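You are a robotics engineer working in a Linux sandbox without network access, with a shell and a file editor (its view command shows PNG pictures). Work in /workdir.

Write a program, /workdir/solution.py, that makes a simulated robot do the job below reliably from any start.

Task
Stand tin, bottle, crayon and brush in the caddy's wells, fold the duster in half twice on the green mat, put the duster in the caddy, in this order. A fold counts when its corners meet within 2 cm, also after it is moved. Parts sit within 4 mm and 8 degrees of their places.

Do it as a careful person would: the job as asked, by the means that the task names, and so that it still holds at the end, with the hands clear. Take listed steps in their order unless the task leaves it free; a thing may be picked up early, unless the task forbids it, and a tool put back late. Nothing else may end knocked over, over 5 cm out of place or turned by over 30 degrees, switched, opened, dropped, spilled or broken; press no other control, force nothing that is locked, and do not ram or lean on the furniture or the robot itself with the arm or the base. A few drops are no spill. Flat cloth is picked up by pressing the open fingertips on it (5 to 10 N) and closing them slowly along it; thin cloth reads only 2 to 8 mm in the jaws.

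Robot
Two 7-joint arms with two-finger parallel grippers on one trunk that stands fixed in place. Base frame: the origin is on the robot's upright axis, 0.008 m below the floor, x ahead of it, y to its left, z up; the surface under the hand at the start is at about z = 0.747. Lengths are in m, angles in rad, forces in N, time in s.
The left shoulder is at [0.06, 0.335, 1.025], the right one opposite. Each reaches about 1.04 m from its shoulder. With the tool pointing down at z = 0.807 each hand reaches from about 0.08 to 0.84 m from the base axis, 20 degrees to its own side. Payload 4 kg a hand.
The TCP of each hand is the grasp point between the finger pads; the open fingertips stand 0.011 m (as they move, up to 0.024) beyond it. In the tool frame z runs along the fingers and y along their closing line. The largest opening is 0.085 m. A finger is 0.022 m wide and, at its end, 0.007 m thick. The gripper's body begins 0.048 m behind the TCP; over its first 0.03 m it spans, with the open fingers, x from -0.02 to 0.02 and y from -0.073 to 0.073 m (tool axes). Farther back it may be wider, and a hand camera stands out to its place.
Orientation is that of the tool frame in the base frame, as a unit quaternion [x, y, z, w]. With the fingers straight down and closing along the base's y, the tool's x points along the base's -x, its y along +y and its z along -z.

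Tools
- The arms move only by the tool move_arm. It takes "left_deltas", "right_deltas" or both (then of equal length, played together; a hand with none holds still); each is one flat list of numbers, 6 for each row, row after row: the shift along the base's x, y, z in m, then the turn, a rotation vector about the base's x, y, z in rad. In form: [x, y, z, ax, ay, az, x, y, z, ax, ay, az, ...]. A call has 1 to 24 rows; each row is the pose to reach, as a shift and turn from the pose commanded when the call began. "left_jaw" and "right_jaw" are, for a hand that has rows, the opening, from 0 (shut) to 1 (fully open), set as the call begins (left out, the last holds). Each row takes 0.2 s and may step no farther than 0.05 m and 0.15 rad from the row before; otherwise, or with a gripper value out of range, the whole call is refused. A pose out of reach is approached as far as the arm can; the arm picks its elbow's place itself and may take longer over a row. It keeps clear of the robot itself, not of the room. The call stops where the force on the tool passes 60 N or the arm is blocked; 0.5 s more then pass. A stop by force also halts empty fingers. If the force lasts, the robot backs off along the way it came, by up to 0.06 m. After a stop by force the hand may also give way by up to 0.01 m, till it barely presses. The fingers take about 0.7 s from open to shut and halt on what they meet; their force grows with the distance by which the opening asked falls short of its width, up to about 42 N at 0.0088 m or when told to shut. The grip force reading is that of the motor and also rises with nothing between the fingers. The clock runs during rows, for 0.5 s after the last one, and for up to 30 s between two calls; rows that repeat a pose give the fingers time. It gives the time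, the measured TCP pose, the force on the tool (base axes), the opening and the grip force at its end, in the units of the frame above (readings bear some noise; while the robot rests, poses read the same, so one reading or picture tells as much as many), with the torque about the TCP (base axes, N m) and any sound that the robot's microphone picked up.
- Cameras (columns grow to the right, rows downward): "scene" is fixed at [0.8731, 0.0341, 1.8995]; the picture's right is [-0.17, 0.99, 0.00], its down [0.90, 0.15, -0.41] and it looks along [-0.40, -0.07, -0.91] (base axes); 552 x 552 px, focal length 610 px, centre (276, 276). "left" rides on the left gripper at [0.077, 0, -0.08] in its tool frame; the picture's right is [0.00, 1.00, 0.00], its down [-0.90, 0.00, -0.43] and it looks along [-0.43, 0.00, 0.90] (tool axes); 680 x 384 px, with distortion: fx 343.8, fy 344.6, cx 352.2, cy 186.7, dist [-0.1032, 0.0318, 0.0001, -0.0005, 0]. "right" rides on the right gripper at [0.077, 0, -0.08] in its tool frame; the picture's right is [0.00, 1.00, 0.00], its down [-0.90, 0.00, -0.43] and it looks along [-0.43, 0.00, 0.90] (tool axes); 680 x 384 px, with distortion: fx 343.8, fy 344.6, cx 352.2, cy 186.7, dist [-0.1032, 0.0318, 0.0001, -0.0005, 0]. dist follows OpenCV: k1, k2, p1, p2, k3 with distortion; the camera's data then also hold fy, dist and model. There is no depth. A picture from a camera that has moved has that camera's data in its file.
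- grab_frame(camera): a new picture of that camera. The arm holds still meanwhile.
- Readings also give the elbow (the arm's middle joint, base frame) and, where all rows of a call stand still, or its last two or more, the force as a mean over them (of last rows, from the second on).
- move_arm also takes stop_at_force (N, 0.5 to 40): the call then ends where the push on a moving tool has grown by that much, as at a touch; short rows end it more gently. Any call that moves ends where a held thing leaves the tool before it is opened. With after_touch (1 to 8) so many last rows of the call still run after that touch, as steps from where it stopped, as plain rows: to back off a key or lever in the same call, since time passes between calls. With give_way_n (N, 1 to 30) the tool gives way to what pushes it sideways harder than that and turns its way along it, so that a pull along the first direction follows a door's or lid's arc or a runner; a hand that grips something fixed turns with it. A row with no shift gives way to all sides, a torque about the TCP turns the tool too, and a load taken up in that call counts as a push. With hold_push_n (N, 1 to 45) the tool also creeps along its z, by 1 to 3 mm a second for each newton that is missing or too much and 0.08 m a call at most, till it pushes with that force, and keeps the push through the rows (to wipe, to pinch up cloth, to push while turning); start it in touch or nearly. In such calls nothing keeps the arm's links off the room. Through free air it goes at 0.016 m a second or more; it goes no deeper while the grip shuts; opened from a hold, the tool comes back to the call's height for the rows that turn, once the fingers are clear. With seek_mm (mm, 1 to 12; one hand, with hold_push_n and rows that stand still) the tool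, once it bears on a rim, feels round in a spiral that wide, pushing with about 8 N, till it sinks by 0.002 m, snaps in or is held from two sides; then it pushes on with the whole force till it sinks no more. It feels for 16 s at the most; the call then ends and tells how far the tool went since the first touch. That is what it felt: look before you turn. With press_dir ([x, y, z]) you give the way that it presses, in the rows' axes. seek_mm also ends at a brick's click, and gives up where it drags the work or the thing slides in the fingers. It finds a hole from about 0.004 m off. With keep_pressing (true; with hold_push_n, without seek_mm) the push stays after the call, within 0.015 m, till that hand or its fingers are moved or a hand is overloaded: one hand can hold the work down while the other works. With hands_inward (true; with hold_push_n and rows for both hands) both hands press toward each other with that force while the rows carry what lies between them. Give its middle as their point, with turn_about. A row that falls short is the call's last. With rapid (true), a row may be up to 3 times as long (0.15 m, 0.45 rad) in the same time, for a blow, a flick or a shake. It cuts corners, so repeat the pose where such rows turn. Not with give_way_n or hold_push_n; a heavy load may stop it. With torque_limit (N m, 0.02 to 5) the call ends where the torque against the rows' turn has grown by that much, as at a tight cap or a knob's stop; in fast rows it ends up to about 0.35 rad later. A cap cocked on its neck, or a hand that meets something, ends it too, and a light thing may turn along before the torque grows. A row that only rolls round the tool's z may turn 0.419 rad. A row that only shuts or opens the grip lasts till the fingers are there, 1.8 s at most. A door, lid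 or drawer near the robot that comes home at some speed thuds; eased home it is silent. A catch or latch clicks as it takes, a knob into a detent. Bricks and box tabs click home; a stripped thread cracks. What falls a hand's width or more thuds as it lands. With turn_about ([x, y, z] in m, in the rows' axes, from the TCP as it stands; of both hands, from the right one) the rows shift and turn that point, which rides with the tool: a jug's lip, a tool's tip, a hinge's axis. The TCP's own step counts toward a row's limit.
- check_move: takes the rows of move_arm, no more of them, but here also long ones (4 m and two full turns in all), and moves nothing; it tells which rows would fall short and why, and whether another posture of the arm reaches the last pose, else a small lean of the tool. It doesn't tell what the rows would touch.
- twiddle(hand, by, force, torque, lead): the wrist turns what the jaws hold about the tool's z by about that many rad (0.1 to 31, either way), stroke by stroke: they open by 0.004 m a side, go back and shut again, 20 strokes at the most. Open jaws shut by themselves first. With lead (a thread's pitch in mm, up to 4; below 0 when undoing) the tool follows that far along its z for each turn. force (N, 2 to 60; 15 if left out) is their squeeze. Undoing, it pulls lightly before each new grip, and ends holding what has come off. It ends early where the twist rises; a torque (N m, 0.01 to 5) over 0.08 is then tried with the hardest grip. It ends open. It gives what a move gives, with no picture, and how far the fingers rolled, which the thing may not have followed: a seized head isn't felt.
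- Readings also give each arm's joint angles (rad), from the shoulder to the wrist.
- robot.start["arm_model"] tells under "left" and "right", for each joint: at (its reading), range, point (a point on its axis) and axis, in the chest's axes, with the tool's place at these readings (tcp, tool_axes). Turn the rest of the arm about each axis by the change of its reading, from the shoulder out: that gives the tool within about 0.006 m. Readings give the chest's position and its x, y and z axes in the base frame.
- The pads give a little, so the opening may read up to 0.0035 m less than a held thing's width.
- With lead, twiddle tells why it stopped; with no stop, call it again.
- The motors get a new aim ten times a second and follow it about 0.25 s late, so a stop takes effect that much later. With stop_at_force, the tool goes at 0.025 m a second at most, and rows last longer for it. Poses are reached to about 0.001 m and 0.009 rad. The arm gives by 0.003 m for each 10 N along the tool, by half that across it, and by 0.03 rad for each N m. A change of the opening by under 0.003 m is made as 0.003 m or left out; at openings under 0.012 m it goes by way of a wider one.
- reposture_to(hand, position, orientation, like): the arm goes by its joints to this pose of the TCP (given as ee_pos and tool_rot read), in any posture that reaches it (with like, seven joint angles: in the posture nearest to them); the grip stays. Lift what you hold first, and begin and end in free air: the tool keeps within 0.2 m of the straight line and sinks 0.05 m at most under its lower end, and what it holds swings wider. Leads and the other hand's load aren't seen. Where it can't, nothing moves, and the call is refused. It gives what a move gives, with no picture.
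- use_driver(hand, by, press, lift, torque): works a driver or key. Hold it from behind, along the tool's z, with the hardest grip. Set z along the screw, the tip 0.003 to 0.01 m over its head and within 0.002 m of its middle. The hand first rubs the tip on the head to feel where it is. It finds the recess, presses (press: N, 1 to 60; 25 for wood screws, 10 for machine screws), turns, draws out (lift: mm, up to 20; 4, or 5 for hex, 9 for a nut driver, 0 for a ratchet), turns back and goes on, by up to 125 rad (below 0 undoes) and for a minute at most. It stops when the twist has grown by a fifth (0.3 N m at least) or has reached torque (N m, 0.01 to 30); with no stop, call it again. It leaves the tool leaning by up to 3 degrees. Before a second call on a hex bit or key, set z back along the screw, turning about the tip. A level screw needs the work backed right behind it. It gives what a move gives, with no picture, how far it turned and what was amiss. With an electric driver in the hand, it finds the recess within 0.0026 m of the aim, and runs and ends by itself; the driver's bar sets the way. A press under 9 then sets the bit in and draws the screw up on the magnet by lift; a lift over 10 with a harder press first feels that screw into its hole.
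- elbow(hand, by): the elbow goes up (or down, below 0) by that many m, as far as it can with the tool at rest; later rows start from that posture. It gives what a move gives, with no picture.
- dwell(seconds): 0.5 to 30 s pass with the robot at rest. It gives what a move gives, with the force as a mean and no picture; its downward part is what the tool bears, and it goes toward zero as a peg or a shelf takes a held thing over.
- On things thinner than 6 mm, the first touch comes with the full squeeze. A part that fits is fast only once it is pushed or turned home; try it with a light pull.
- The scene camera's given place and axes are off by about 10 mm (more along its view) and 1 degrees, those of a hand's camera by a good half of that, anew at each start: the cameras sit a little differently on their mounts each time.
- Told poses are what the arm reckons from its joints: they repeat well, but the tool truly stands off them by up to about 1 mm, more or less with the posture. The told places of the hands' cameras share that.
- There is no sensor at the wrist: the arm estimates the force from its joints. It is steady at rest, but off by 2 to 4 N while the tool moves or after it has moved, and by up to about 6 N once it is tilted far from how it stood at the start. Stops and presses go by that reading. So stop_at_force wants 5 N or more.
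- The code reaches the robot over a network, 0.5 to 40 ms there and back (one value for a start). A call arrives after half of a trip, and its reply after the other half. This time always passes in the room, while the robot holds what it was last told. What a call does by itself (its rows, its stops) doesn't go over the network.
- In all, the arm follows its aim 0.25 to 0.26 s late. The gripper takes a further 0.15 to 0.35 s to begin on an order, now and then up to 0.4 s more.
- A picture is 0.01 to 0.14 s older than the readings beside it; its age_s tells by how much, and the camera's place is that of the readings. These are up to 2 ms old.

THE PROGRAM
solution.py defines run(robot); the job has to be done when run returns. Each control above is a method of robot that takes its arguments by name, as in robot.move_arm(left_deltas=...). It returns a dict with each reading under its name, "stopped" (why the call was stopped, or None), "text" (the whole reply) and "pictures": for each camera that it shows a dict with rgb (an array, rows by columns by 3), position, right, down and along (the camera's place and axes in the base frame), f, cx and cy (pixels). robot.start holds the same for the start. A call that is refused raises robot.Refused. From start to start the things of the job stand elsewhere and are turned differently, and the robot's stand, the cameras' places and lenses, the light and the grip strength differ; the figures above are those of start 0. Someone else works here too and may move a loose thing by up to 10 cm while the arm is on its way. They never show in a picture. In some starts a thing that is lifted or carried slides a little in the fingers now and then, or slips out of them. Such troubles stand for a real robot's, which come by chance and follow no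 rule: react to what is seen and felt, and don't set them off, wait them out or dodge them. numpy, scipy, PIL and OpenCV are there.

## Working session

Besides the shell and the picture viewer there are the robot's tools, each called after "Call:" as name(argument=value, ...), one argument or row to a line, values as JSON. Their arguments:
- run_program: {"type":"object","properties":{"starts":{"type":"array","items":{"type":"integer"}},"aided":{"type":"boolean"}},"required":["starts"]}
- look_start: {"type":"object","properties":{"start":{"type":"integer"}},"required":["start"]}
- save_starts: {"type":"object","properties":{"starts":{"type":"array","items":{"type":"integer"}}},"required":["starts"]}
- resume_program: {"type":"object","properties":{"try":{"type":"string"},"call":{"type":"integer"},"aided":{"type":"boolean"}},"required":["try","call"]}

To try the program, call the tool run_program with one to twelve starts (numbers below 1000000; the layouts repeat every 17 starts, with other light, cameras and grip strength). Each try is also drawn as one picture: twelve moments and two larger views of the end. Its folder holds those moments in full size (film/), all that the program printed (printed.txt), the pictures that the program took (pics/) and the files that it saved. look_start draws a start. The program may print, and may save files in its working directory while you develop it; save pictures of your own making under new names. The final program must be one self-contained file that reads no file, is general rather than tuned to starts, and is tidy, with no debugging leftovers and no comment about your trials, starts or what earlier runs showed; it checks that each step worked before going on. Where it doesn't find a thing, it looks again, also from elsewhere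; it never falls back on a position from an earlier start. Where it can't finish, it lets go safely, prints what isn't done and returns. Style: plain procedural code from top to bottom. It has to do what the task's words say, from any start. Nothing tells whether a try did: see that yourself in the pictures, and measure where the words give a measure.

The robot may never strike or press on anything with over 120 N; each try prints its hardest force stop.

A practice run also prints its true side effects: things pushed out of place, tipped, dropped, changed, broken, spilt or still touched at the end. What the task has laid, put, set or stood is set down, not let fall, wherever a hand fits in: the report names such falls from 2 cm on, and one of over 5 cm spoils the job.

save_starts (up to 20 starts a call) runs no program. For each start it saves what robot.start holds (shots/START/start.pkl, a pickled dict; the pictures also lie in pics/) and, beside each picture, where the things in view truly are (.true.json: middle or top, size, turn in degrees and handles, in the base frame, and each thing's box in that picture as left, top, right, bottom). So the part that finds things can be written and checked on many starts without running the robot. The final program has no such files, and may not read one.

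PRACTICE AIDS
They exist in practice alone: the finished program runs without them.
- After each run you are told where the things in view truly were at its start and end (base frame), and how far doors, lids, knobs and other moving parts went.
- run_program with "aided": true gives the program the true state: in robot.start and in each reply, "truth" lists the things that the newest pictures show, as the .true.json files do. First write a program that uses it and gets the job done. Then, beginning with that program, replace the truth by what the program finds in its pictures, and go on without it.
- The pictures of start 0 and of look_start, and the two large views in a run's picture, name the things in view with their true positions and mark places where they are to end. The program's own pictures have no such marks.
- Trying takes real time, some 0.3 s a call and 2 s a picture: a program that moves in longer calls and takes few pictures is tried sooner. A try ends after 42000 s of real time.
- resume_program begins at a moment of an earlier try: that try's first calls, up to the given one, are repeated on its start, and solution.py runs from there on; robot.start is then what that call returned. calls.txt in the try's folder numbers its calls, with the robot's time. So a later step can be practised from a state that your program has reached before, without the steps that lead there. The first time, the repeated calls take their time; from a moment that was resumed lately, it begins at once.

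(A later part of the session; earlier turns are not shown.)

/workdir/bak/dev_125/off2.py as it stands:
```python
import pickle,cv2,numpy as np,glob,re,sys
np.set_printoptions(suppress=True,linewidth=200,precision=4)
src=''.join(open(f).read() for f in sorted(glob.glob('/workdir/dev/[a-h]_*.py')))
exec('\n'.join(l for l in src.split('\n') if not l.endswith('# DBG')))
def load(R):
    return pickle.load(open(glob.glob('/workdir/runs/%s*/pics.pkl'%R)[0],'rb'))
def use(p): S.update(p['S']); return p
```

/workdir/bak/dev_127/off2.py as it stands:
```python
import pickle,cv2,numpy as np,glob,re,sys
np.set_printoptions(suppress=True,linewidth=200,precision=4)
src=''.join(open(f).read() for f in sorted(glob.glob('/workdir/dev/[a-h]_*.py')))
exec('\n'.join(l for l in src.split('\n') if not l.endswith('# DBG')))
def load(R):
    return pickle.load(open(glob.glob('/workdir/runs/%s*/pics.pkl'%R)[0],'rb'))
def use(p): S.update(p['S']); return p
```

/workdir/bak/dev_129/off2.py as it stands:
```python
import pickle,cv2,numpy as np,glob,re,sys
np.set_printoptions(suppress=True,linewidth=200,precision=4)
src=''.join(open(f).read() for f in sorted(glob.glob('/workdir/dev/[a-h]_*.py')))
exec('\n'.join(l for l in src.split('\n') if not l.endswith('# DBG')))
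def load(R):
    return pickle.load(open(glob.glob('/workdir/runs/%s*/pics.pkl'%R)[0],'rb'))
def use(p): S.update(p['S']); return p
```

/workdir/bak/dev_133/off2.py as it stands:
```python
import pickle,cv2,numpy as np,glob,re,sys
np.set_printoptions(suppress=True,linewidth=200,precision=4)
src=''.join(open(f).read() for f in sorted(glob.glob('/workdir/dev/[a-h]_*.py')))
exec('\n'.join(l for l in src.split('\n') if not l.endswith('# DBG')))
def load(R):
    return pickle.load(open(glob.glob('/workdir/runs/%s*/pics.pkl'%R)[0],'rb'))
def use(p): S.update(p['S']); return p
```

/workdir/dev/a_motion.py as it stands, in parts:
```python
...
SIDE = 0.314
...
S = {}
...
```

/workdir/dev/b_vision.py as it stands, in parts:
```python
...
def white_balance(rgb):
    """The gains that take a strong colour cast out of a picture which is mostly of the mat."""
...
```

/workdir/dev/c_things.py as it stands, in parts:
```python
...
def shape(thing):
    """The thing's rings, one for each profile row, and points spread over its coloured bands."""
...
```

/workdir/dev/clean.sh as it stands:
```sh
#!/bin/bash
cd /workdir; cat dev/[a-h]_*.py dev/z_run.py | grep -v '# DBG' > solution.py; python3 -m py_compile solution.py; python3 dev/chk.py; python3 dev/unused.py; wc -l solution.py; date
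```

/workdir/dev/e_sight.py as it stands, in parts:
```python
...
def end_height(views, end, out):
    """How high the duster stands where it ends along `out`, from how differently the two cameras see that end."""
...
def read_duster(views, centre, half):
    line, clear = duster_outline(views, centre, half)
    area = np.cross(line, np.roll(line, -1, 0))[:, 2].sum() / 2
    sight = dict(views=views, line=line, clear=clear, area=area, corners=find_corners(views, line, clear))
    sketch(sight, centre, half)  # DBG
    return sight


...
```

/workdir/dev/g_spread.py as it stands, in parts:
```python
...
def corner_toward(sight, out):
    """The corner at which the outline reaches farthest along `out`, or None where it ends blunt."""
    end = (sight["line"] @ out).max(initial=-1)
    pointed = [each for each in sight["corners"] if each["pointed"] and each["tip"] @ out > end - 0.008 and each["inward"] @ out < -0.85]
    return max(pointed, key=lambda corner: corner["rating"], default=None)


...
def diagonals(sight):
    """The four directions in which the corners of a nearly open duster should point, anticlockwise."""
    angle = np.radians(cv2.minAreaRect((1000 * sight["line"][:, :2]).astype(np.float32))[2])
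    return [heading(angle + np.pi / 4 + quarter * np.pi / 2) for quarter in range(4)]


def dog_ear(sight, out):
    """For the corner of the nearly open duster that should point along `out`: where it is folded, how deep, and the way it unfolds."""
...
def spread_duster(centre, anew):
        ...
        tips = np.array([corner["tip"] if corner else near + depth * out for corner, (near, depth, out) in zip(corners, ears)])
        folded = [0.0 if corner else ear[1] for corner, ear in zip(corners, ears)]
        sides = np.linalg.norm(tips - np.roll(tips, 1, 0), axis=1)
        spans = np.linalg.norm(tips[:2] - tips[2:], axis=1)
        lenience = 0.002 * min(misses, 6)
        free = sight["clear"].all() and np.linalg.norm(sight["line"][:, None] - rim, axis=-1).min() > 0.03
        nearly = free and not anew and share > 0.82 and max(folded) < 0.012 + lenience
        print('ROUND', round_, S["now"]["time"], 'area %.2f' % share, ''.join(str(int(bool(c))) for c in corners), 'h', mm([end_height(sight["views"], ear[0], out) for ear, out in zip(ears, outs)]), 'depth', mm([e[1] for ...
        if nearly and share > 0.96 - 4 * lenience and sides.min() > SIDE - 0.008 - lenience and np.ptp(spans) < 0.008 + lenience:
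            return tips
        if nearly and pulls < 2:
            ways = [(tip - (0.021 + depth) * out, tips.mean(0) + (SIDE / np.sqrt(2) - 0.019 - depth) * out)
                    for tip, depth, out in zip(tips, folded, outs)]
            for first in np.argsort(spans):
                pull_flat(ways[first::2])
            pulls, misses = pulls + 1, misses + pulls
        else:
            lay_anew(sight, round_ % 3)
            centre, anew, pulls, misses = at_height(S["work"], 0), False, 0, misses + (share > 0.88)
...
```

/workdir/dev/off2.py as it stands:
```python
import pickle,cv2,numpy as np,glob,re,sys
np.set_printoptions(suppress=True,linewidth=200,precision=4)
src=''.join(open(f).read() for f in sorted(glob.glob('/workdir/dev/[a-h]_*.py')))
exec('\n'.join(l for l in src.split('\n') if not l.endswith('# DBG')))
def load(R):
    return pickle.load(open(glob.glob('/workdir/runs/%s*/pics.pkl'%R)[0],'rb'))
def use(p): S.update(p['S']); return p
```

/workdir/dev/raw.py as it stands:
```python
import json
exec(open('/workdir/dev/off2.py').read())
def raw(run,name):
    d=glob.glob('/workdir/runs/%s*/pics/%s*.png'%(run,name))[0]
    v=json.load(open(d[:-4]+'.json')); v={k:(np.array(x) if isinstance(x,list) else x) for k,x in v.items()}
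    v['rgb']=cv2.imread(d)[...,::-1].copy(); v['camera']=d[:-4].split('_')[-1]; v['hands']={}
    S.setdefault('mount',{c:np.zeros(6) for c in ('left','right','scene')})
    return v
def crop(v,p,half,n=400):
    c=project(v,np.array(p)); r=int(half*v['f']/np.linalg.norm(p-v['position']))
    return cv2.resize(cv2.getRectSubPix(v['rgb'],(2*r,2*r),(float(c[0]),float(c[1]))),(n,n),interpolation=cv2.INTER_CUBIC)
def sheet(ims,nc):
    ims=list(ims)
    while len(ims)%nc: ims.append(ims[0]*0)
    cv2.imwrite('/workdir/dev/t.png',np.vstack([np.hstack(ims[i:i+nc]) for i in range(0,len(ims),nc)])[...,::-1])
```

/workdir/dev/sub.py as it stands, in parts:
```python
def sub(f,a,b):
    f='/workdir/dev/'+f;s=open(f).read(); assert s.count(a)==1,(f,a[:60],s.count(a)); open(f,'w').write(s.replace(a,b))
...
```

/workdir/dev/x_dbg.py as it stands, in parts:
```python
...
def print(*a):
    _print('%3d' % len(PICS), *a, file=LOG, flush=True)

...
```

```bash
cd /workdir; cat > /tmp/a.py <<'E'
exec(open('/workdir/dev/raw.py').read())
print(open(glob.glob('/workdir/runs/134_start242*/calls.txt')[0]).read().split('\n')[803][:200])
S['mat']=np.array([0.55,0,0.2]); S['caddy']=np.array([0.5,-0.6,0]); S['poses']={}
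on_mat=lambda g,m=0: np.ones(g.shape[:-1],bool)
L=pickle.load(open('/workdir/dev/layouts.pkl','rb'))
ims=[]
for a,b in ((402,403),(465,466),(527,528),(587,588),(604,605),(665,666),(727,728),(788,789),(803,804)):
  vs=[raw('134_start242','%d_left'%a),raw('134_start242','%d_right'%b)]
  for v in vs: v['rgb']=np.minimum(v['rgb']*white_balance(v['rgb'])+.5,255).astype(np.uint8)
  S['table']=vs[0]['position'][2]-0.43
  sight=read_duster(vs,np.array([0.55,0.12,S['table']]),0.3)
  outs=diagonals(sight); corners=[corner_toward(sight,o) for o in outs]; ears=[dog_ear(sight,o) for o in outs]
  tips = np.array([corner["tip"] if corner else near + depth * out for corner, (near, depth, out) in zip(corners, ears)])
  sides = np.linalg.norm(tips - np.roll(tips, 1, 0), axis=1); spans = np.linalg.norm(tips[:2] - tips[2:], axis=1)
  print(a,'%.3f'%(sight['area']/SIDE**2),[int(bool(c)) for c in corners],'h',np.round([1000*end_height(vs,e[0],o) for e,o in zip(ears,outs)]),'depth',np.round([1000*e[1] for e in ears]),np.round(1000*sides),np.round(1000*spans),[round(c['rating'],2) if c else 0 for c in corners])
  ims.append(crop(vs[1],sight['line'].mean(0),0.22,330))
sheet(ims,3)
E
python3 /tmp/a.py
```

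```text
804 1540.3 s move_arm
402 0.853 [1, 1, 1, 0] h [  7.  10. -27.  19.] depth [12.  4.  5. 24.] [295. 288. 304. 289.] [410. 421.] [np.float64(0.18), np.float64(0.05), np.float64(0.16), 0]
465 0.655 [1, 0, 0, 0] h [  3. -31.   3.   4.] depth [ 3. 22.  5. 46.] [182. 312. 298. 347.] [437. 367.] [np.float64(0.09), 0, 0, 0]
527 0.684 [1, 0, 0, 0] h [  6. -35.  -4.   2.] depth [ 5. 23. 15. 42.] [202. 310. 298. 332.] [431. 375.] [np.float64(0.11), 0, 0, 0]
587 0.901 [0, 1, 0, 1] h [ 11.   9. -28.  -3.] depth [17.  5. 27.  7.] [306. 295. 308. 304.] [422. 435.] [0, np.float64(0.07), 0, np.float64(0.36)]
604 0.195 [1, 0, 0, 0] h [ 52. -28.  -0.  -1.] depth [52. 43. 32. 23.] [ 68. 238. 130. 222.] [237. 259.] [np.float64(0.01), 0, 0, 0]
665 0.915 [0, 1, 1, 1] h [ 20.  13. -27.   2.] depth [18.  3. 10.  2.] [310. 304. 306. 295.] [421. 438.] [0, np.float64(0.02), np.float64(0.17), np.float64(0.35)]
727 0.896 [1, 0, 1, 0] h [ -1.  16. -14.  10.] depth [ 4. 44.  4. 24.] [311. 302. 311. 300.] [432. 434.] [np.float64(0.41), 0, np.float64(0.4), 0]
788 0.918 [0, 1, 1, 1] h [  8.  10. -27.   1.] depth [14.  4. 12.  3.] [308. 304. 308. 297.] [421. 440.] [0, np.float64(0.04), np.float64(0.18), np.float64(0.34)]
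803 0.944 [0, 1, 1, 1] h [ 10.  11. -27.  -0.] depth [11.  4.  7.  2.] [312. 303. 311. 304.] [431. 438.] [0, np.float64(0.04), np.float64(0.18), np.float64(0.4)]
```

View /workdir/dev/t.png

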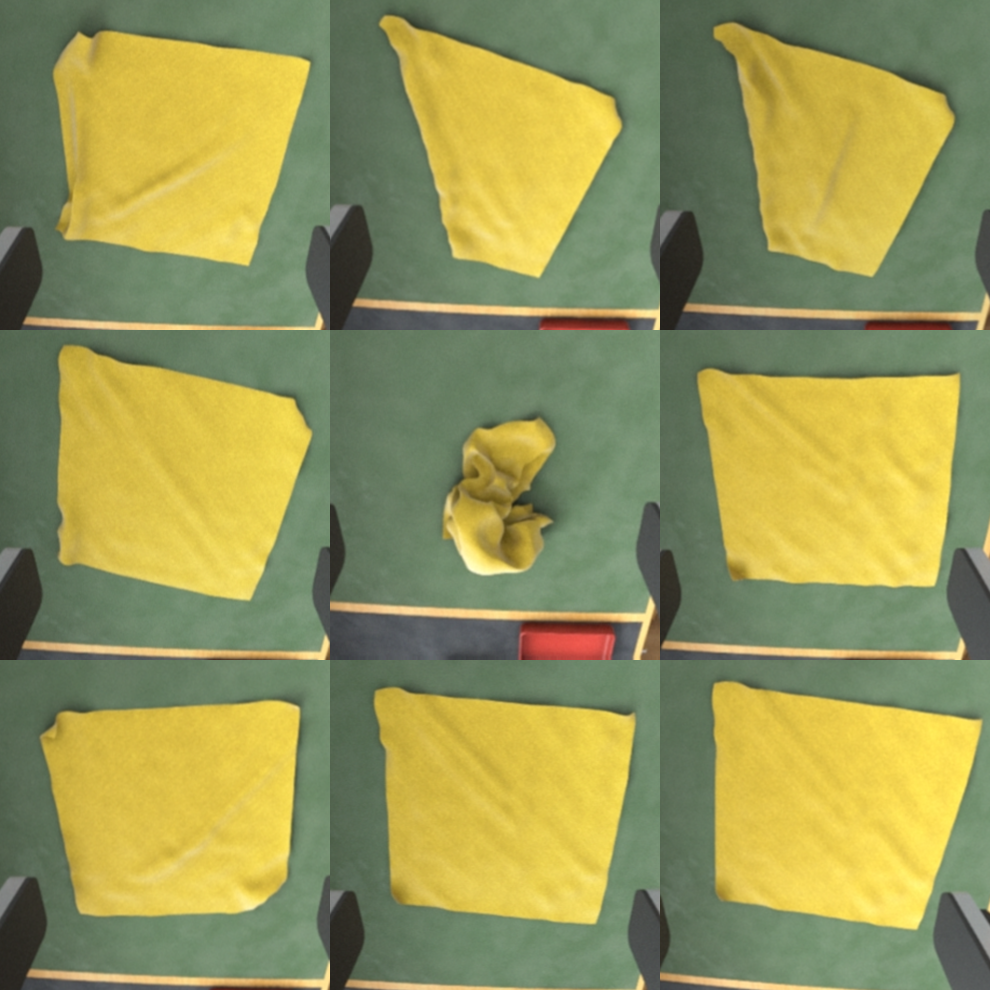

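```bash
cd /workdir; cat > /tmp/a.py <<'E'
import glob,re
rows=[]
for d in sorted(glob.glob('/workdir/runs/1[23]*_start*/log.txt')):
    L=open(d).read().split('\n'); last=None
    for i,l in enumerate(L):
        if ' ROUND ' in l: last=l
        if ' FOLD1 ' in l and last:
            m=re.search(r'area (\S+) ([01]{4}) h \[(.*?)\] depth \[(.*?)\].*(True|False) (.*)',last); g=re.search(r'gaps \[(.*?)\]',l)
            if m and g:
                gs=sorted(int(x) for x in g.group(1).split(','))[:2]
                rows.append((max(gs),d.split('/')[-2],m.group(1),m.group(2),m.group(3),m.group(4),m.group(6)))
            last=None
print(len(rows), sum(r[3]!='1111' for r in rows))
for r in sorted(rows,reverse=True):
    if r[0]>14 or r[3]!='1111' or max(map(int,r[5].split()))>8: print(r)
E
python3 /tmp/a.py
```

```text
53 2
(114, '133_start220', '0.95', '1111', '-2  8 -4 70', '2 5 5 8', '14/0 0/4 4/8 6/0')
(66, '125_start178', '0.99', '1111', ' 4 -1  9 -3', '4 4 4 3', '1/5 2/3 2/0 1/4')
(30, '133_start226', '1.01', '1111', '3 0 0 1', '4 3 7 4', '0/1 3/0 2/0 1/4')
(30, '130_start211', '1.00', '1111', ' 3 -1  3  2', '3 6 5 4', '0/0 4/0 0/0 3/0')
(26, '127_start200', '0.99', '1111', '1 5 2 6', '6 6 5 9', '4/0 2/0 4/4 1/0')
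(25, '127_start197', '0.99', '1101', ' 3 -2  6  1', ' 4  4 14  4', '1/0 1/1 1/0 19/10')
(24, '127_start194', '0.98', '1111', '13 -3  0 -3', '6 4 4 4', '1/0 3/0 1/0 1/13')
(21, '127_start189', '1.00', '1111', '19  1  2  4', '13  5  4  5', '0/2 11/18 0/0 5/1')
(11, '130_start216', '1.01', '1101', '-2  2  2  6', '5 4 6 6', '0/0 3/2 1/0 3/7')
(9, '125_start179', '0.98', '1111', '50  0  2 -1', '9 8 2 3', '2/2 6/0 0/0 1/0')
```

```bash
cd /workdir; cat > /tmp/p.py <<'E'
import sys
sys.path.insert(0,'/workdir/dev'); from sub import *
sub('g_spread.py' if False else '/workdir/dev/g_spread.py','''        if nearly and share > 0.96 - 4 * lenience and sides.min() > SIDE - 0.008 - lenience and np.ptp(spans) < 0.008 + lenience:
            return tips
''','''        square = share > 0.96 - 4 * lenience and sides.min() > SIDE - 0.008 - lenience and np.ptp(spans) < 0.008 + lenience
        if nearly and square and (all(corners) or misses > 12):
            return tips
''')
E
cat dev/sub.py; grep -n "square = share" dev/g_spread.py || python3 /tmp/p.py; sed -n '/^def spread_duster/,$p' dev/g_spread.py | grep -v DBG; dev/clean.sh
```

```text
def sub(f,a,b):
    f='/workdir/dev/'+f;s=open(f).read(); assert s.count(a)==1,(f,a[:60],s.count(a)); open(f,'w').write(s.replace(a,b))
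def redef(f,name,b):
    import re
    f='/workdir/dev/'+f;s=open(f).read();m=re.search(r'^def %s\(.*?(?=\n\n\n|\n*\Z)'%name,s,re.S|re.M);assert m,name
    t=s[:m.start()]+b.strip('\n')+s[m.end():] if b else s[:m.start()]+s[m.end():].lstrip('\n')
    open(f,'w').write(t)
def spread_duster(centre, anew):
    """Get the duster to lie open and flat on the mat; with `anew` it is laid out at least once. Gives its corners, anticlockwise."""
    pulls, misses = 0, 0
    rim = placed(S["caddy"], outline(*CADDY_HALF, 0, 0, 0.01)[0])
    for round_ in range(40):
        sight = see_duster(centre)
        centre, outs, share = sight["line"].mean(0), diagonals(sight), sight["area"] / SIDE ** 2
        corners = [corner_toward(sight, out) for out in outs]
        ears = [dog_ear(sight, out) for out in outs]
        tips = np.array([corner["tip"] if corner else near + depth * out for corner, (near, depth, out) in zip(corners, ears)])
        folded = [0.0 if corner else ear[1] for corner, ear in zip(corners, ears)]
        sides = np.linalg.norm(tips - np.roll(tips, 1, 0), axis=1)
        spans = np.linalg.norm(tips[:2] - tips[2:], axis=1)
        lenience = 0.002 * min(misses, 6)
        free = sight["clear"].all() and np.linalg.norm(sight["line"][:, None] - rim, axis=-1).min() > 0.03
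        nearly = free and not anew and share > 0.82 and max(folded) < 0.012 + lenience
        if nearly and share > 0.96 - 4 * lenience and sides.min() > SIDE - 0.008 - lenience and np.ptp(spans) < 0.008 + lenience:
            return tips
        if nearly and pulls < 2:
            ways = [(tip - (0.021 + depth) * out, tips.mean(0) + (SIDE / np.sqrt(2) - 0.019 - depth) * out)
                    for tip, depth, out in zip(tips, folded, outs)]
            for first in np.argsort(spans):
                pull_flat(ways[first::2])
            pulls, misses = pulls + 1, misses + pulls
        else:
            lay_anew(sight, round_ % 3)
            centre, anew, pulls, misses = at_height(S["work"], 0), False, 0, misses + (share > 0.88)
    raise RuntimeError("the duster would not lie flat")
longest line 140 over 150: 0
2046 solution.py
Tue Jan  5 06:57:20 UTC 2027Traceback (most recent call last):
  File "/tmp/p.py", line 3, in <module>
    sub('g_spread.py' if False else '/workdir/dev/g_spread.py','''        if nearly and share > 0.96 - 4 * lenience and sides.min() > SIDE - 0.008 - lenience and np.ptp(spans) < 0.008 + lenience:
    ~~~^^^^^^^^^^^^^^^^^^^^^^^^^^^^^^^^^^^^^^^^^^^^^^^^^^^^^^^^^^^^^^^^^^^^^^^^^^^^^^^^^^^^^^^^^^^^^^^^^^^^^^^^^^^^^^^^^^^^^^^^^^^^^^^^^^^^^^^^^^^^^^^^^^^^^^^^^^^^^^^^^^^^^^^^^^^^^^^^^^^^^^^^^^^^
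                return tips
                ^^^^^^^^^^^
    ...<2 lines>...
                return tips
                ^^^^^^^^^^^
    ''')
    ^^^^
  File "/workdir/dev/sub.py", line 2, in sub
    f='/workdir/dev/'+f;s=open(f).read(); assert s.count(a)==1,(f,a[:60],s.count(a)); open(f,'w').write(s.replace(a,b))
                          ~~~~^^^
FileNotFoundError: [Errno 2] No such file or directory: '/workdir/dev//workdir/dev/g_spread.py'
```

```bash
cd /workdir; cat > /tmp/p.py <<'E'
import sys
sys.path.insert(0,'/workdir/dev'); from sub import *
sub('g_spread.py','''        if nearly and share > 0.96 - 4 * lenience and sides.min() > SIDE - 0.008 - lenience and np.ptp(spans) < 0.008 + lenience:
            return tips
''','''        square = share > 0.96 - 4 * lenience and sides.min() > SIDE - 0.008 - lenience and np.ptp(spans) < 0.008 + lenience
        if nearly and square and (all(corners) or misses > 12):
            return tips
''')
E
grep -q "square = share" dev/g_spread.py || python3 /tmp/p.py; dev/clean.sh; grep -n -A2 "square = share" solution.py; grep -c DBG solution.py; cp solution.py bak/clean_137.py; mkdir -p bak/dev_137; cp dev/[a-hxz]_*.py bak/dev_137/; df -h /workdir | tail -1
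```

```text
longest line 140 over 150: 0
2047 solution.py
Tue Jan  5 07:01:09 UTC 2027
1732:        square = share > 0.96 - 4 * lenience and sides.min() > SIDE - 0.008 - lenience and np.ptp(spans) < 0.008 + lenience
1733-        if nearly and square and (all(corners) or misses > 12):
1734-            return tips
0
/dev/vda        252G   22G   60G  27% /
```

Call:
run_program(
  starts=[246,247,248,249,250,251,252,253,254,255,256,257],
)

```text
start 246: the program ran to its end; ended at 1088 s after 582 calls; force stops 0; side effects: none; picture: runs/137_start246/film.png
truly, at the start (base frame, m): caddy middle [0.536, -0.235, 0.745], turned -89.0 degrees; wax tin middle [0.401, -0.064, 0.747], turned -117.0 degrees; oil bottle middle [0.626, -0.057, 0.772], turned -116.0 degrees; filler crayon middle [0.646, 0.095, 0.765], turned -62.0 degrees; buffing brush middle [0.727, -0.075, 0.749], turned 85.0 degrees; duster middle [0.57, 0.242, 0.751], its own corners [[0.655, 0.319, 0.733], [0.579, 0.268, 0.733], [0.515, 0.105, 0.733], [0.53, 0.306, 0.733]], 26% lying open; green mat top [0.682, 0.086, 0.732], turned 93.0 degrees; caddy top [0.503, -0.235, 0.737], turned 91.0 degrees; drawer pull middle [0.442, -0.47, 0.753], turned -87.0 degrees
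truly, at the end (base frame, m): caddy middle [0.537, -0.232, 0.745], turned -89.0 degrees; wax tin middle [0.65, -0.151, 0.759], turned -144.0 degrees; oil bottle middle [0.651, -0.212, 0.784], turned -98.0 degrees; filler crayon middle [0.652, -0.266, 0.777], turned -37.0 degrees; buffing brush middle [0.652, -0.323, 0.761], turned -179.0 degrees; duster middle [0.507, -0.234, 0.74], its own corners [[0.579, -0.31, 0.739], [0.579, -0.309, 0.738], [0.577, -0.301, 0.743], [0.574, -0.309, 0.743]], 26% lying open; green mat top [0.682, 0.086, 0.732], turned 93.0 degrees; caddy top [0.504, -0.232, 0.737], turned 91.0 degrees; drawer pull middle [0.445, -0.53, 0.753], turned -87.0 degrees; cherry insert middle [0.416, 0.708, 0.77], turned -87.0 degrees; drawer pull middle [0.442, -0.47, 0.753], turned -87.0 degrees; scrap tray middle [0.445, 0.566, 0.743], turned -87.0 degrees; cherry insert middle [0.466, 0.71, 0.77], turned -87.0 degrees; drawer end middle [0.434, -0.741, 0.76], turned -87.0 degrees; long divider middle [0.518, -0.492, 0.748], turned -87.0 degrees; cherry insert middle [0.515, 0.712, 0.77], turned -87.0 degrees

start 247: the program ran to its end; ended at 2601 s after 1389 calls; force stops 0; side effects: none; picture: runs/137_start247/film.png
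truly, at the start (base frame, m): caddy middle [0.65, -0.247, 0.751], turned -83.0 degrees; wax tin middle [0.73, 0.034, 0.753], turned 69.0 degrees; oil bottle middle [0.419, -0.089, 0.778], turned -35.0 degrees; filler crayon middle [0.628, -0.038, 0.771], turned 32.0 degrees; buffing brush middle [0.438, 0.008, 0.755], turned 139.0 degrees; duster middle [0.494, 0.223, 0.754], its own corners [[0.59, 0.293, 0.739], [0.486, 0.231, 0.739], [0.417, 0.109, 0.739], [0.555, 0.178, 0.739]], 26% lying open; green mat top [0.693, 0.015, 0.738], turned 104.0 degrees; caddy top [0.618, -0.251, 0.743], turned 97.0 degrees
truly, at the end (base frame, m): caddy middle [0.65, -0.247, 0.751], turned -83.0 degrees; wax tin middle [0.754, -0.153, 0.765], turned 49.0 degrees; oil bottle middle [0.761, -0.214, 0.79], turned -11.0 degrees; filler crayon middle [0.767, -0.266, 0.783], turned 69.0 degrees; buffing brush middle [0.775, -0.323, 0.767], turned -173.0 degrees; duster middle [0.621, -0.251, 0.747], its own corners [[0.696, -0.315, 0.746], [0.703, -0.31, 0.751], [0.698, -0.321, 0.751], [0.702, -0.314, 0.75]], 26% lying open; green mat top [0.693, 0.015, 0.738], turned 104.0 degrees; caddy top [0.618, -0.251, 0.743], turned 97.0 degrees; shelf unit middle [0.489, 0.607, 0.786], turned -76.0 degrees; scrap tray middle [0.362, 0.435, 0.749], turned -76.0 degrees; drawer pull middle [0.573, -0.579, 0.759], turned -76.0 degrees; drawer pull middle [0.587, -0.637, 0.759], turned -76.0 degrees

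start 248: the program ran to its end; ended at 337 s after 220 calls; force stops 0; side effects: none; picture: runs/137_start248/film.png
truly, at the start (base frame, m): caddy middle [0.585, -0.165, 0.745], turned -83.0 degrees; wax tin middle [0.332, 0.008, 0.746], turned -15.0 degrees; oil bottle middle [0.459, 0.056, 0.771], turned -118.0 degrees; filler crayon middle [0.383, -0.185, 0.765], turned -121.0 degrees; buffing brush middle [0.551, 0.037, 0.748], turned -135.0 degrees; duster middle [0.505, 0.291, 0.75], its own corners [[0.625, 0.296, 0.734], [0.527, 0.296, 0.732], [0.404, 0.207, 0.732], [0.499, 0.366, 0.732]], 24% lying open; green mat top [0.661, 0.054, 0.732], turned 92.0 degrees; caddy top [0.552, -0.169, 0.737], turned 97.0 degrees; short divider middle [0.617, -0.463, 0.747], turned -88.0 degrees
truly, at the end (base frame, m): caddy middle [0.585, -0.165, 0.745], turned -83.0 degrees; wax tin middle [0.689, -0.073, 0.758], turned -37.0 degrees; oil bottle middle [0.616, -0.102, 0.761], turned 105.0 degrees; filler crayon middle [0.383, -0.185, 0.765], turned -121.0 degrees; buffing brush middle [0.551, 0.037, 0.748], turned -135.0 degrees; duster middle [0.505, 0.291, 0.75], its own corners [[0.625, 0.296, 0.734], [0.527, 0.296, 0.732], [0.404, 0.207, 0.732], [0.499, 0.366, 0.732]], 24% lying open; green mat top [0.661, 0.054, 0.732], turned 92.0 degrees; caddy top [0.552, -0.169, 0.737], turned 97.0 degrees; cherry insert middle [0.348, 0.675, 0.769], turned -88.0 degrees; drawer pull middle [0.421, -0.561, 0.753], turned -88.0 degrees; cherry insert middle [0.398, 0.677, 0.769], turned -88.0 degrees; drawer pull middle [0.419, -0.501, 0.753], turned -88.0 degrees; scrap tray middle [0.427, 0.535, 0.743], turned -88.0 degrees; cherry insert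 middle [0.448, 0.679, 0.769], turned -88.0 degrees; long divider middle [0.495, -0.523, 0.747], turned -88.0 degrees; drawer end middle [0.408, -0.772, 0.76], turned -88.0 degrees
Stopped: the bottle would not go into its well
Not done: stand the bottle in its well
Not done: stand the crayon in its well
Not done: stand the brush in its well
Not done: fold the duster twice and put it in the caddy

start 249: the program ran to its end; ended at 6932 s after 3650 calls; force stops 0; side effects: none; picture: runs/137_start249/film.png
truly, at the start (base frame, m): caddy middle [0.739, -0.237, 0.75], turned -71.0 degrees; wax tin middle [0.421, 0.064, 0.751], turned 0.0 degrees; oil bottle middle [0.43, -0.052, 0.776], turned 67.0 degrees; filler crayon middle [0.477, -0.168, 0.77], turned 15.0 degrees; buffing brush middle [0.591, -0.015, 0.753], turned 123.0 degrees; duster middle [0.468, 0.251, 0.756], its own corners [[0.587, 0.304, 0.74], [0.49, 0.256, 0.737], [0.387, 0.123, 0.737], [0.452, 0.325, 0.737]], 28% lying open; green mat top [0.702, 0.046, 0.737], turned 99.0 degrees; caddy top [0.708, -0.247, 0.742], turned 109.0 degrees; drawer pull middle [0.528, -0.534, 0.758], turned -81.0 degrees; short divider middle [0.72, -0.473, 0.752], turned -81.0 degrees; long divider middle [0.606, -0.547, 0.752], turned -81.0 degrees; drawer pull middle [0.537, -0.594, 0.758], turned -81.0 degrees; short divider middle [0.727, -0.514, 0.752], turned -81.0 degrees
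truly, at the end (base frame, m): caddy middle [0.733, -0.236, 0.75], turned -70.0 degrees; wax tin middle [0.814, -0.122, 0.763], turned -33.0 degrees; oil bottle middle [0.835, -0.182, 0.788], turned -59.0 degrees; filler crayon middle [0.853, -0.23, 0.782], turned 130.0 degrees; buffing brush middle [0.87, -0.282, 0.765], turned -159.0 degrees; duster middle [0.702, -0.236, 0.745], its own corners [[0.75, -0.148, 0.748], [0.752, -0.147, 0.748], [0.742, -0.148, 0.754], [0.749, -0.15, 0.756]], 26% lying open; green mat top [0.702, 0.046, 0.737], turned 99.0 degrees; caddy top [0.702, -0.247, 0.742], turned 110.0 degrees; cherry insert middle [0.316, 0.625, 0.774], turned -81.0 degrees; cherry insert middle [0.365, 0.633, 0.774], turned -81.0 degrees; cherry insert middle [0.415, 0.641, 0.774], turned -81.0 degrees; cherry insert middle [0.464, 0.649, 0.774], turned -81.0 degrees; scrap tray middle [0.411, 0.495, 0.748], turned -81.0 degrees; drawer pull middle [0.528, -0.534, 0.758], turned -81.0 degrees; drawer pull middle [0.537, -0.594, 0.758], turned -81.0 degrees; shelf unit middle [0.552, 0.655, 0.785], turned -81.0 degrees

start 250: the program ran to its end; ended at 574 s after 328 calls; force stops 0; side effects: none; picture: runs/137_start250/film.png
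truly, at the start (base frame, m): caddy middle [0.495, -0.105, 0.758], turned -176.0 degrees; wax tin middle [0.352, 0.119, 0.76], turned 85.0 degrees; oil bottle middle [0.624, 0.196, 0.785], turned 50.0 degrees; filler crayon middle [0.407, 0.155, 0.778], turned 40.0 degrees; buffing brush middle [0.576, 0.114, 0.762], turned -164.0 degrees; duster middle [0.473, 0.398, 0.767], its own corners [[0.573, 0.458, 0.746], [0.492, 0.406, 0.746], [0.38, 0.27, 0.746], [0.473, 0.454, 0.746]], 27% lying open; green mat top [0.607, 0.163, 0.745], turned 98.0 degrees; caddy top [0.493, -0.072, 0.75], turned 4.0 degrees; scrap tray middle [0.323, 0.616, 0.756], turned -82.0 degrees; short divider middle [0.619, -0.356, 0.761], turned -82.0 degrees; drawer pull middle [0.425, -0.415, 0.766], turned -82.0 degrees
truly, at the end (base frame, m): caddy middle [0.495, -0.105, 0.758], turned -176.0 degrees; wax tin middle [0.584, -0.212, 0.772], turned 33.0 degrees; oil bottle middle [0.522, -0.218, 0.797], turned -3.0 degrees; filler crayon middle [0.471, -0.22, 0.79], turned -2.0 degrees; buffing brush middle [0.414, -0.226, 0.774], turned 95.0 degrees; duster middle [0.491, -0.073, 0.753], its own corners [[0.424, -0.149, 0.752], [0.425, -0.15, 0.752], [0.426, -0.153, 0.754], [0.424, -0.15, 0.753]], 26% lying open; green mat top [0.607, 0.163, 0.745], turned 98.0 degrees; caddy top [0.493, -0.072, 0.75], turned 4.0 degrees; scrap tray middle [0.323, 0.616, 0.756], turned -82.0 degrees; drawer pull middle [0.434, -0.475, 0.766], turned -82.0 degrees; drawer end middle [0.444, -0.686, 0.774], turned -82.0 degrees; drawer pull middle [0.425, -0.415, 0.766], turned -82.0 degrees; drawer face middle [0.508, -0.676, 0.77], turned -82.0 degrees; long divider middle [0.503, -0.429, 0.761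], turned -82.0 degrees

start 251: the program ran to its end; ended at 595 s after 335 calls; force stops 0; side effects: none; picture: runs/137_start251/film.png
truly, at the start (base frame, m): caddy middle [0.512, -0.404, 0.749], turned 75.0 degrees; wax tin middle [0.469, -0.027, 0.75], turned 107.0 degrees; oil bottle middle [0.656, -0.132, 0.776], turned 0.0 degrees; filler crayon middle [0.644, -0.203, 0.769], turned -68.0 degrees; buffing brush middle [0.393, -0.205, 0.752], turned 74.0 degrees; duster middle [0.546, 0.145, 0.757], its own corners [[0.671, 0.151, 0.739], [0.571, 0.143, 0.737], [0.419, 0.109, 0.737], [0.585, 0.189, 0.742]], 24% lying open; green mat top [0.669, -0.101, 0.736], turned 90.0 degrees; caddy top [0.544, -0.413, 0.741], turned -105.0 degrees; drawer pull middle [0.399, -0.644, 0.757], turned -90.0 degrees; short divider middle [0.6, -0.615, 0.752], turned -90.0 degrees; long divider middle [0.474, -0.669, 0.752], turned -90.0 degrees; short divider middle [0.599, -0.657, 0.752], turned -90.0 degrees; drawer pull middle [0.399, -0.704, 0.757], turned -90.0 degrees; drawer side middle [0.599, -0.7, 0.764], turned -90.0 degrees; drawer side middle [0.599, -0.745, 0.764], turned -90.0 degrees
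truly, at the end (base frame, m): caddy middle [0.512, -0.404, 0.749], turned 75.0 degrees; wax tin middle [0.381, -0.452, 0.763], turned 42.0 degrees; oil bottle middle [0.397, -0.391, 0.788], turned -91.0 degrees; filler crayon middle [0.412, -0.341, 0.781], turned -34.0 degrees; buffing brush middle [0.426, -0.288, 0.764], turned 164.0 degrees; duster middle [0.539, -0.409, 0.744], its own corners [[0.449, -0.463, 0.742], [0.455, -0.463, 0.748], [0.454, -0.463, 0.754], [0.45, -0.463, 0.742]], 26% lying open; green mat top [0.669, -0.101, 0.736], turned 90.0 degrees; caddy top [0.544, -0.413, 0.741], turned -105.0 degrees; drawer pull middle [0.399, -0.644, 0.757], turned -90.0 degrees; drawer pull middle [0.399, -0.704, 0.757], turned -90.0 degrees; long divider middle [0.474, -0.669, 0.752], turned -90.0 degrees; scrap tray middle [0.458, 0.391, 0.747], turned -90.0 degrees; short divider middle [0.6, -0.615, 0.752], turned -90.0 degrees; short divider middle [0.599, -0.657, 0.752], turned -90.0 degrees; drawer side middle [0.599, -0.7, 0.764], turned -90.0 degrees

start 252: the program ran to its end; ended at 848 s after 398 calls; force stops 0; side effects: none; picture: runs/137_start252/film.png
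truly, at the start (base frame, m): caddy middle [0.692, -0.29, 0.759], turned -11.0 degrees; wax tin middle [0.488, -0.149, 0.761], turned -149.0 degrees; oil bottle middle [0.649, -0.07, 0.786], turned -156.0 degrees; filler crayon middle [0.474, 0.109, 0.78], turned 91.0 degrees; buffing brush middle [0.451, 0.057, 0.763], turned -105.0 degrees; duster middle [0.573, 0.192, 0.766], its own corners [[0.699, 0.209, 0.748], [0.6, 0.187, 0.747], [0.451, 0.108, 0.747], [0.581, 0.237, 0.784]], 19% lying open; green mat top [0.655, 0.008, 0.746], turned 87.0 degrees; caddy top [0.686, -0.322, 0.751], turned 169.0 degrees; short divider middle [0.561, -0.503, 0.762], turned -93.0 degrees; drawer pull middle [0.359, -0.522, 0.767], turned -93.0 degrees; short divider middle [0.558, -0.545, 0.762], turned -93.0 degrees; long divider middle [0.433, -0.551, 0.762], turned -93.0 degrees; scrap tray middle [0.468, 0.509, 0.757], turned -93.0 degrees; drawer side middle [0.556, -0.588, 0.774], turned -93.0 degrees; drawer pull middle [0.356, -0.581, 0.767], turned -93.0 degrees; drawer side middle [0.553, -0.633, 0.774], turned -93.0 degrees
truly, at the end (base frame, m): caddy middle [0.692, -0.29, 0.759], turned -11.0 degrees; wax tin middle [0.635, -0.163, 0.773], turned -158.0 degrees; oil bottle middle [0.697, -0.174, 0.798], turned -165.0 degrees; filler crayon middle [0.748, -0.184, 0.791], turned 3.0 degrees; buffing brush middle [0.599, 0.045, 0.763], turned -104.0 degrees; duster middle [0.573, 0.192, 0.766], its own corners [[0.699, 0.209, 0.748], [0.6, 0.187, 0.747], [0.456, 0.102, 0.747], [0.581, 0.237, 0.784]], 19% lying open; green mat top [0.655, 0.008, 0.746], turned 87.0 degrees; caddy top [0.686, -0.322, 0.751], turned 169.0 degrees; drawer pull middle [0.356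, -0.581, 0.767], turned -93.0 degrees; drawer pull middle [0.359, -0.522, 0.767], turned -93.0 degrees; cherry insert middle [0.403, 0.656, 0.784], turned -93.0 degrees; long divider middle [0.433, -0.551, 0.762], turned -93.0 degrees; cherry insert middle [0.453, 0.653, 0.784], turned -93.0 degrees; cherry insert middle [0.503, 0.65, 0.784], turned -93.0 degrees; scrap tray middle [0.468, 0.509, 0.757], turned -93.0 degrees; drawer end middle [0.323, -0.79, 0.774], turned -93.0 degrees
Stopped: the brush would not go into its well
Not done: stand the brush in its well
Not done: fold the duster twice and put it in the caddy

start 253: the program ran to its end; ended at 537 s after 299 calls; force stops 0; side effects: none; picture: runs/137_start253/film.png
truly, at the start (base frame, m): caddy middle [0.529, -0.422, 0.745], turned -89.0 degrees; wax tin middle [0.427, -0.189, 0.746], turned -100.0 degrees; oil bottle middle [0.419, -0.064, 0.772], turned -96.0 degrees; filler crayon middle [0.716, -0.242, 0.765], turned 93.0 degrees; buffing brush middle [0.612, -0.231, 0.748], turned -18.0 degrees; duster middle [0.596, 0.168, 0.75], its own corners [[0.713, 0.137, 0.733], [0.615, 0.157, 0.732], [0.447, 0.153, 0.733], [0.62, 0.241, 0.733]], 27% lying open; green mat top [0.687, -0.132, 0.732], turned 83.0 degrees; caddy top [0.496, -0.423, 0.737], turned 91.0 degrees; short divider middle [0.557, -0.634, 0.748], turned -97.0 degrees; short divider middle [0.551, -0.676, 0.748], turned -97.0 degrees; scrap tray middle [0.537, 0.382, 0.743], turned -97.0 degrees; long divider middle [0.426, -0.673, 0.748], turned -97.0 degrees; drawer pull middle [0.355, -0.638, 0.753], turned -97.0 degrees; drawer side middle [0.546, -0.719, 0.76], turned -97.0 degrees
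truly, at the end (base frame, m): caddy middle [0.529, -0.422, 0.745], turned -89.0 degrees; wax tin middle [0.642, -0.34, 0.759], turned -116.0 degrees; oil bottle middle [0.642, -0.402, 0.784], turned 178.0 degrees; filler crayon middle [0.644, -0.454, 0.777], turned 20.0 degrees; buffing brush middle [0.645, -0.509, 0.76], turned -179.0 degrees; duster middle [0.495, -0.422, 0.739], its own corners [[0.572, -0.355, 0.739], [0.569, -0.349, 0.739], [0.568, -0.35, 0.738], [0.564, -0.354, 0.745]], 27% lying open; green mat top [0.687, -0.132, 0.732], turned 83.0 degrees; caddy top [0.496, -0.423, 0.737], turned 91.0 degrees; drawer pull middle [0.355, -0.638, 0.753], turned -97.0 degrees; drawer pull middle [0.347, -0.698, 0.753], turned -97.0 degrees; cherry insert middle [0.483, 0.533, 0.769], turned -97.0 degrees; long divider middle [0.426, -0.673, 0.748], turned -97.0 degrees; cherry insert middle [0.532, 0.526, 0.769], turned -97.0 degrees; cherry insert middle [0.582, 0.52, 0.769], turned -97.0 degrees; short divider middle [0.557, -0.634, 0.748], turned -97.0 degrees; short divider middle [0.551, -0.676, 0.748], turned -97.0 degrees

start 254: the program ran to its end; ended at 826 s after 453 calls; force stops 0; side effects: none; picture: runs/137_start254/film.png
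truly, at the start (base frame, m): caddy middle [0.448, -0.195, 0.743], turned -89.0 degrees; wax tin middle [0.307, -0.003, 0.745], turned 177.0 degrees; oil bottle middle [0.591, 0.029, 0.77], turned -64.0 degrees; filler crayon middle [0.288, 0.205, 0.763], turned -57.0 degrees; buffing brush middle [0.352, 0.071, 0.747], turned 112.0 degrees; duster middle [0.457, 0.343, 0.751], its own corners [[0.583, 0.358, 0.734], [0.483, 0.352, 0.731], [0.397, 0.232, 0.731], [0.466, 0.396, 0.758]], 24% lying open; green mat top [0.581, 0.129, 0.73], turned 94.0 degrees; caddy top [0.415, -0.196, 0.735], turned 91.0 degrees; short divider middle [0.549, -0.389, 0.746], turned -86.0 degrees
truly, at the end (base frame, m): caddy middle [0.448, -0.195, 0.743], turned -89.0 degrees; wax tin middle [0.56, -0.113, 0.757], turned 136.0 degrees; oil bottle middle [0.561, -0.174, 0.782], turned -36.0 degrees; filler crayon middle [0.563, -0.226, 0.775], turned -52.0 degrees; buffing brush middle [0.564, -0.284, 0.759], turned -178.0 degrees; duster middle [0.418, -0.198, 0.738], its own corners [[0.486, -0.27, 0.736], [0.492, -0.268, 0.74], [0.489, -0.273, 0.74], [0.49, -0.272, 0.736]], 26% lying open; green mat top [0.581, 0.129, 0.73], turned 94.0 degrees; caddy top [0.415, -0.196, 0.735], turned 91.0 degrees; drawer pull middle [0.355, -0.492, 0.751], turned -86.0 degrees; scrap tray middle [0.336, 0.604, 0.741], turned -86.0 degrees; drawer end middle [0.347, -0.703, 0.759], turned -86.0 degrees; drawer pull middle [0.351, -0.432, 0.751], turned -86.0 degrees; cherry insert middle [0.304, 0.746, 0.768], turned -86.0 degrees; cherry insert middle [0.254, 0.742, 0.768], turned -86.0 degrees; cherry insert middle [0.353, 0.749, 0.768], turned -86.0 degrees; drawer face middle [0.411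, -0.698, 0.755], turned -86.0 degrees

start 255: the program ran to its end; ended at 3033 s after 1667 calls; force stops 0; side effects: none; picture: runs/137_start255/film.png
truly, at the start (base frame, m): caddy middle [0.52, -0.303, 0.757], turned -90.0 degrees; wax tin middle [0.63, -0.096, 0.758], turned 56.0 degrees; oil bottle middle [0.489, 0.094, 0.783], turned 161.0 degrees; filler crayon middle [0.357, -0.072, 0.777], turned -85.0 degrees; buffing brush middle [0.454, -0.053, 0.76], turned -118.0 degrees; duster middle [0.513, 0.214, 0.76], its own corners [[0.633, 0.247, 0.746], [0.535, 0.224, 0.744], [0.391, 0.116, 0.744], [0.512, 0.274, 0.744]], 25% lying open; green mat top [0.649, -0.023, 0.744], turned 89.0 degrees; caddy top [0.487, -0.303, 0.749], turned 90.0 degrees
truly, at the end (base frame, m): caddy middle [0.52, -0.303, 0.757], turned -90.0 degrees; wax tin middle [0.634, -0.222, 0.77], turned 40.0 degrees; oil bottle middle [0.635, -0.283, 0.795], turned 164.0 degrees; filler crayon middle [0.635, -0.336, 0.789], turned 171.0 degrees; buffing brush middle [0.635, -0.391, 0.772], turned -180.0 degrees; duster middle [0.489, -0.301, 0.752], its own corners [[0.554, -0.223, 0.749], [0.547, -0.233, 0.756], [0.563, -0.232, 0.761], [0.557, -0.221, 0.749]], 26% lying open; green mat top [0.649, -0.023, 0.744], turned 89.0 degrees; caddy top [0.487, -0.303, 0.749], turned 90.0 degrees; drawer pull middle [0.371, -0.561, 0.764], turned -91.0 degrees; drawer pull middle [0.37, -0.621, 0.764], turned -91.0 degrees; long divider middle [0.446, -0.588, 0.759], turned -91.0 degrees; scrap tray middle [0.447, 0.472, 0.755], turned -91.0 degrees; drawer end middle [0.344, -0.831, 0.772], turned -91.0 degrees; drawer side middle [0.57, -0.621, 0.772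], turned -91.0 degrees; short divider middle [0.571, -0.578, 0.759], turned -91.0 degrees; short divider middle [0.572, -0.536, 0.759], turned -91.0 degrees

start 256: the program ran to its end; ended at 1051 s after 568 calls; force stops 0; side effects: none; picture: runs/137_start256/film.png
truly, at the start (base frame, m): caddy middle [0.531, -0.255, 0.745], turned -82.0 degrees; wax tin middle [0.651, -0.068, 0.747], turned 115.0 degrees; oil bottle middle [0.569, -0.01, 0.772], turned -135.0 degrees; filler crayon middle [0.477, 0.09, 0.765], turned -122.0 degrees; buffing brush middle [0.391, -0.058, 0.749], turned 42.0 degrees; duster middle [0.501, 0.246, 0.752], its own corners [[0.6, 0.312, 0.735], [0.522, 0.251, 0.733], [0.428, 0.105, 0.733], [0.507, 0.301, 0.734]], 25% lying open; green mat top [0.618, 0.039, 0.732], turned 96.0 degrees; caddy top [0.499, -0.259, 0.737], turned 98.0 degrees; short divider middle [0.608, -0.48, 0.748], turned -84.0 degrees; short divider middle [0.612, -0.522, 0.748], turned -84.0 degrees; long divider middle [0.49, -0.548, 0.748], turned -84.0 degrees; drawer side middle [0.617, -0.565, 0.761], turned -84.0 degrees; drawer side middle [0.622, -0.609, 0.761], turned -84.0 degrees
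truly, at the end (base frame, m): caddy middle [0.531, -0.255, 0.745], turned -82.0 degrees; wax tin middle [0.634, -0.161, 0.759], turned 109.0 degrees; oil bottle middle [0.643, -0.222, 0.784], turned 112.0 degrees; filler crayon middle [0.649, -0.273, 0.777], turned 139.0 degrees; buffing brush middle [0.656, -0.328, 0.761], turned 7.0 degrees; duster middle [0.502, -0.261, 0.74], its own corners [[0.563, -0.178, 0.745], [0.562, -0.173, 0.739], [0.56, -0.177, 0.738], [0.559, -0.183, 0.748]], 27% lying open; green mat top [0.618, 0.039, 0.732], turned 96.0 degrees; caddy top [0.499, -0.259, 0.737], turned 98.0 degrees; drawer pull middle [0.412, -0.531, 0.753], turned -84.0 degrees; drawer pull middle [0.419, -0.591, 0.753], turned -84.0 degrees; scrap tray middle [0.352, 0.503, 0.743], turned -84.0 degrees; shelf unit middle [0.502, 0.655, 0.78], turned -84.0 degrees; long divider middle [0.49, -0.548, 0.748], turned -84.0 degrees; drawer end middle [0.42, -0.802, 0.761], turned -84.0 degrees; drawer face middle [0.484, -0.795, 0.757], turned -84.0 degrees; drawer side middle [0.617, -0.565, 0.761], turned -84.0 degrees

start 257: the program ran to its end; ended at 1825 s after 942 calls; force stops 0; side effects: none; picture: runs/137_start257/film.png
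truly, at the start (base frame, m): caddy middle [0.625, -0.274, 0.748], turned -80.0 degrees; wax tin middle [0.49, -0.112, 0.75], turned 163.0 degrees; oil bottle middle [0.617, -0.022, 0.775], turned 168.0 degrees; filler crayon middle [0.589, -0.128, 0.768], turned 173.0 degrees; buffing brush middle [0.561, 0.058, 0.752], turned 101.0 degrees; duster middle [0.52, 0.252, 0.754], its own corners [[0.632, 0.278, 0.736], [0.528, 0.262, 0.736], [0.391, 0.161, 0.736], [0.537, 0.309, 0.739]], 26% lying open; green mat top [0.706, 0.01, 0.736], turned 99.0 degrees; caddy top [0.592, -0.279, 0.74], turned 100.0 degrees; drawer pull middle [0.526, -0.569, 0.756], turned -81.0 degrees; short divider middle [0.719, -0.509, 0.751], turned -81.0 degrees; long divider middle [0.604, -0.583, 0.751], turned -81.0 degrees
truly, at the end (base frame, m): caddy middle [0.625, -0.274, 0.748], turned -80.0 degrees; wax tin middle [0.725, -0.176, 0.762], turned 144.0 degrees; oil bottle middle [0.735, -0.237, 0.787], turned -155.0 degrees; filler crayon middle [0.744, -0.289, 0.78], turned 48.0 degrees; buffing brush middle [0.753, -0.343, 0.764], turned 10.0 degrees; duster middle [0.593, -0.274, 0.744], its own corners [[0.655, -0.194, 0.757], [0.661, -0.208, 0.752], [0.658, -0.195, 0.746], [0.658, -0.193, 0.744]], 26% lying open; green mat top [0.706, 0.01, 0.736], turned 99.0 degrees; caddy top [0.592, -0.279, 0.74], turned 100.0 degrees; cherry insert middle [0.326, 0.592, 0.773], turned -81.0 degrees; cherry insert middle [0.375, 0.599, 0.773], turned -81.0 degrees; cherry insert middle [0.425, 0.607, 0.773], turned -81.0 degrees; cherry insert middle [0.474, 0.615, 0.773], turned -81.0 degrees; scrap tray middle [0.419, 0.462, 0.746], turned -81.0 degrees; drawer pull middle [0.526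, -0.569, 0.756], turned -81.0 degrees; shelf unit middle [0.562, 0.62, 0.783], turned -81.0 degrees; drawer pull middle [0.535, -0.628, 0.756], turned -81.0 degrees
```

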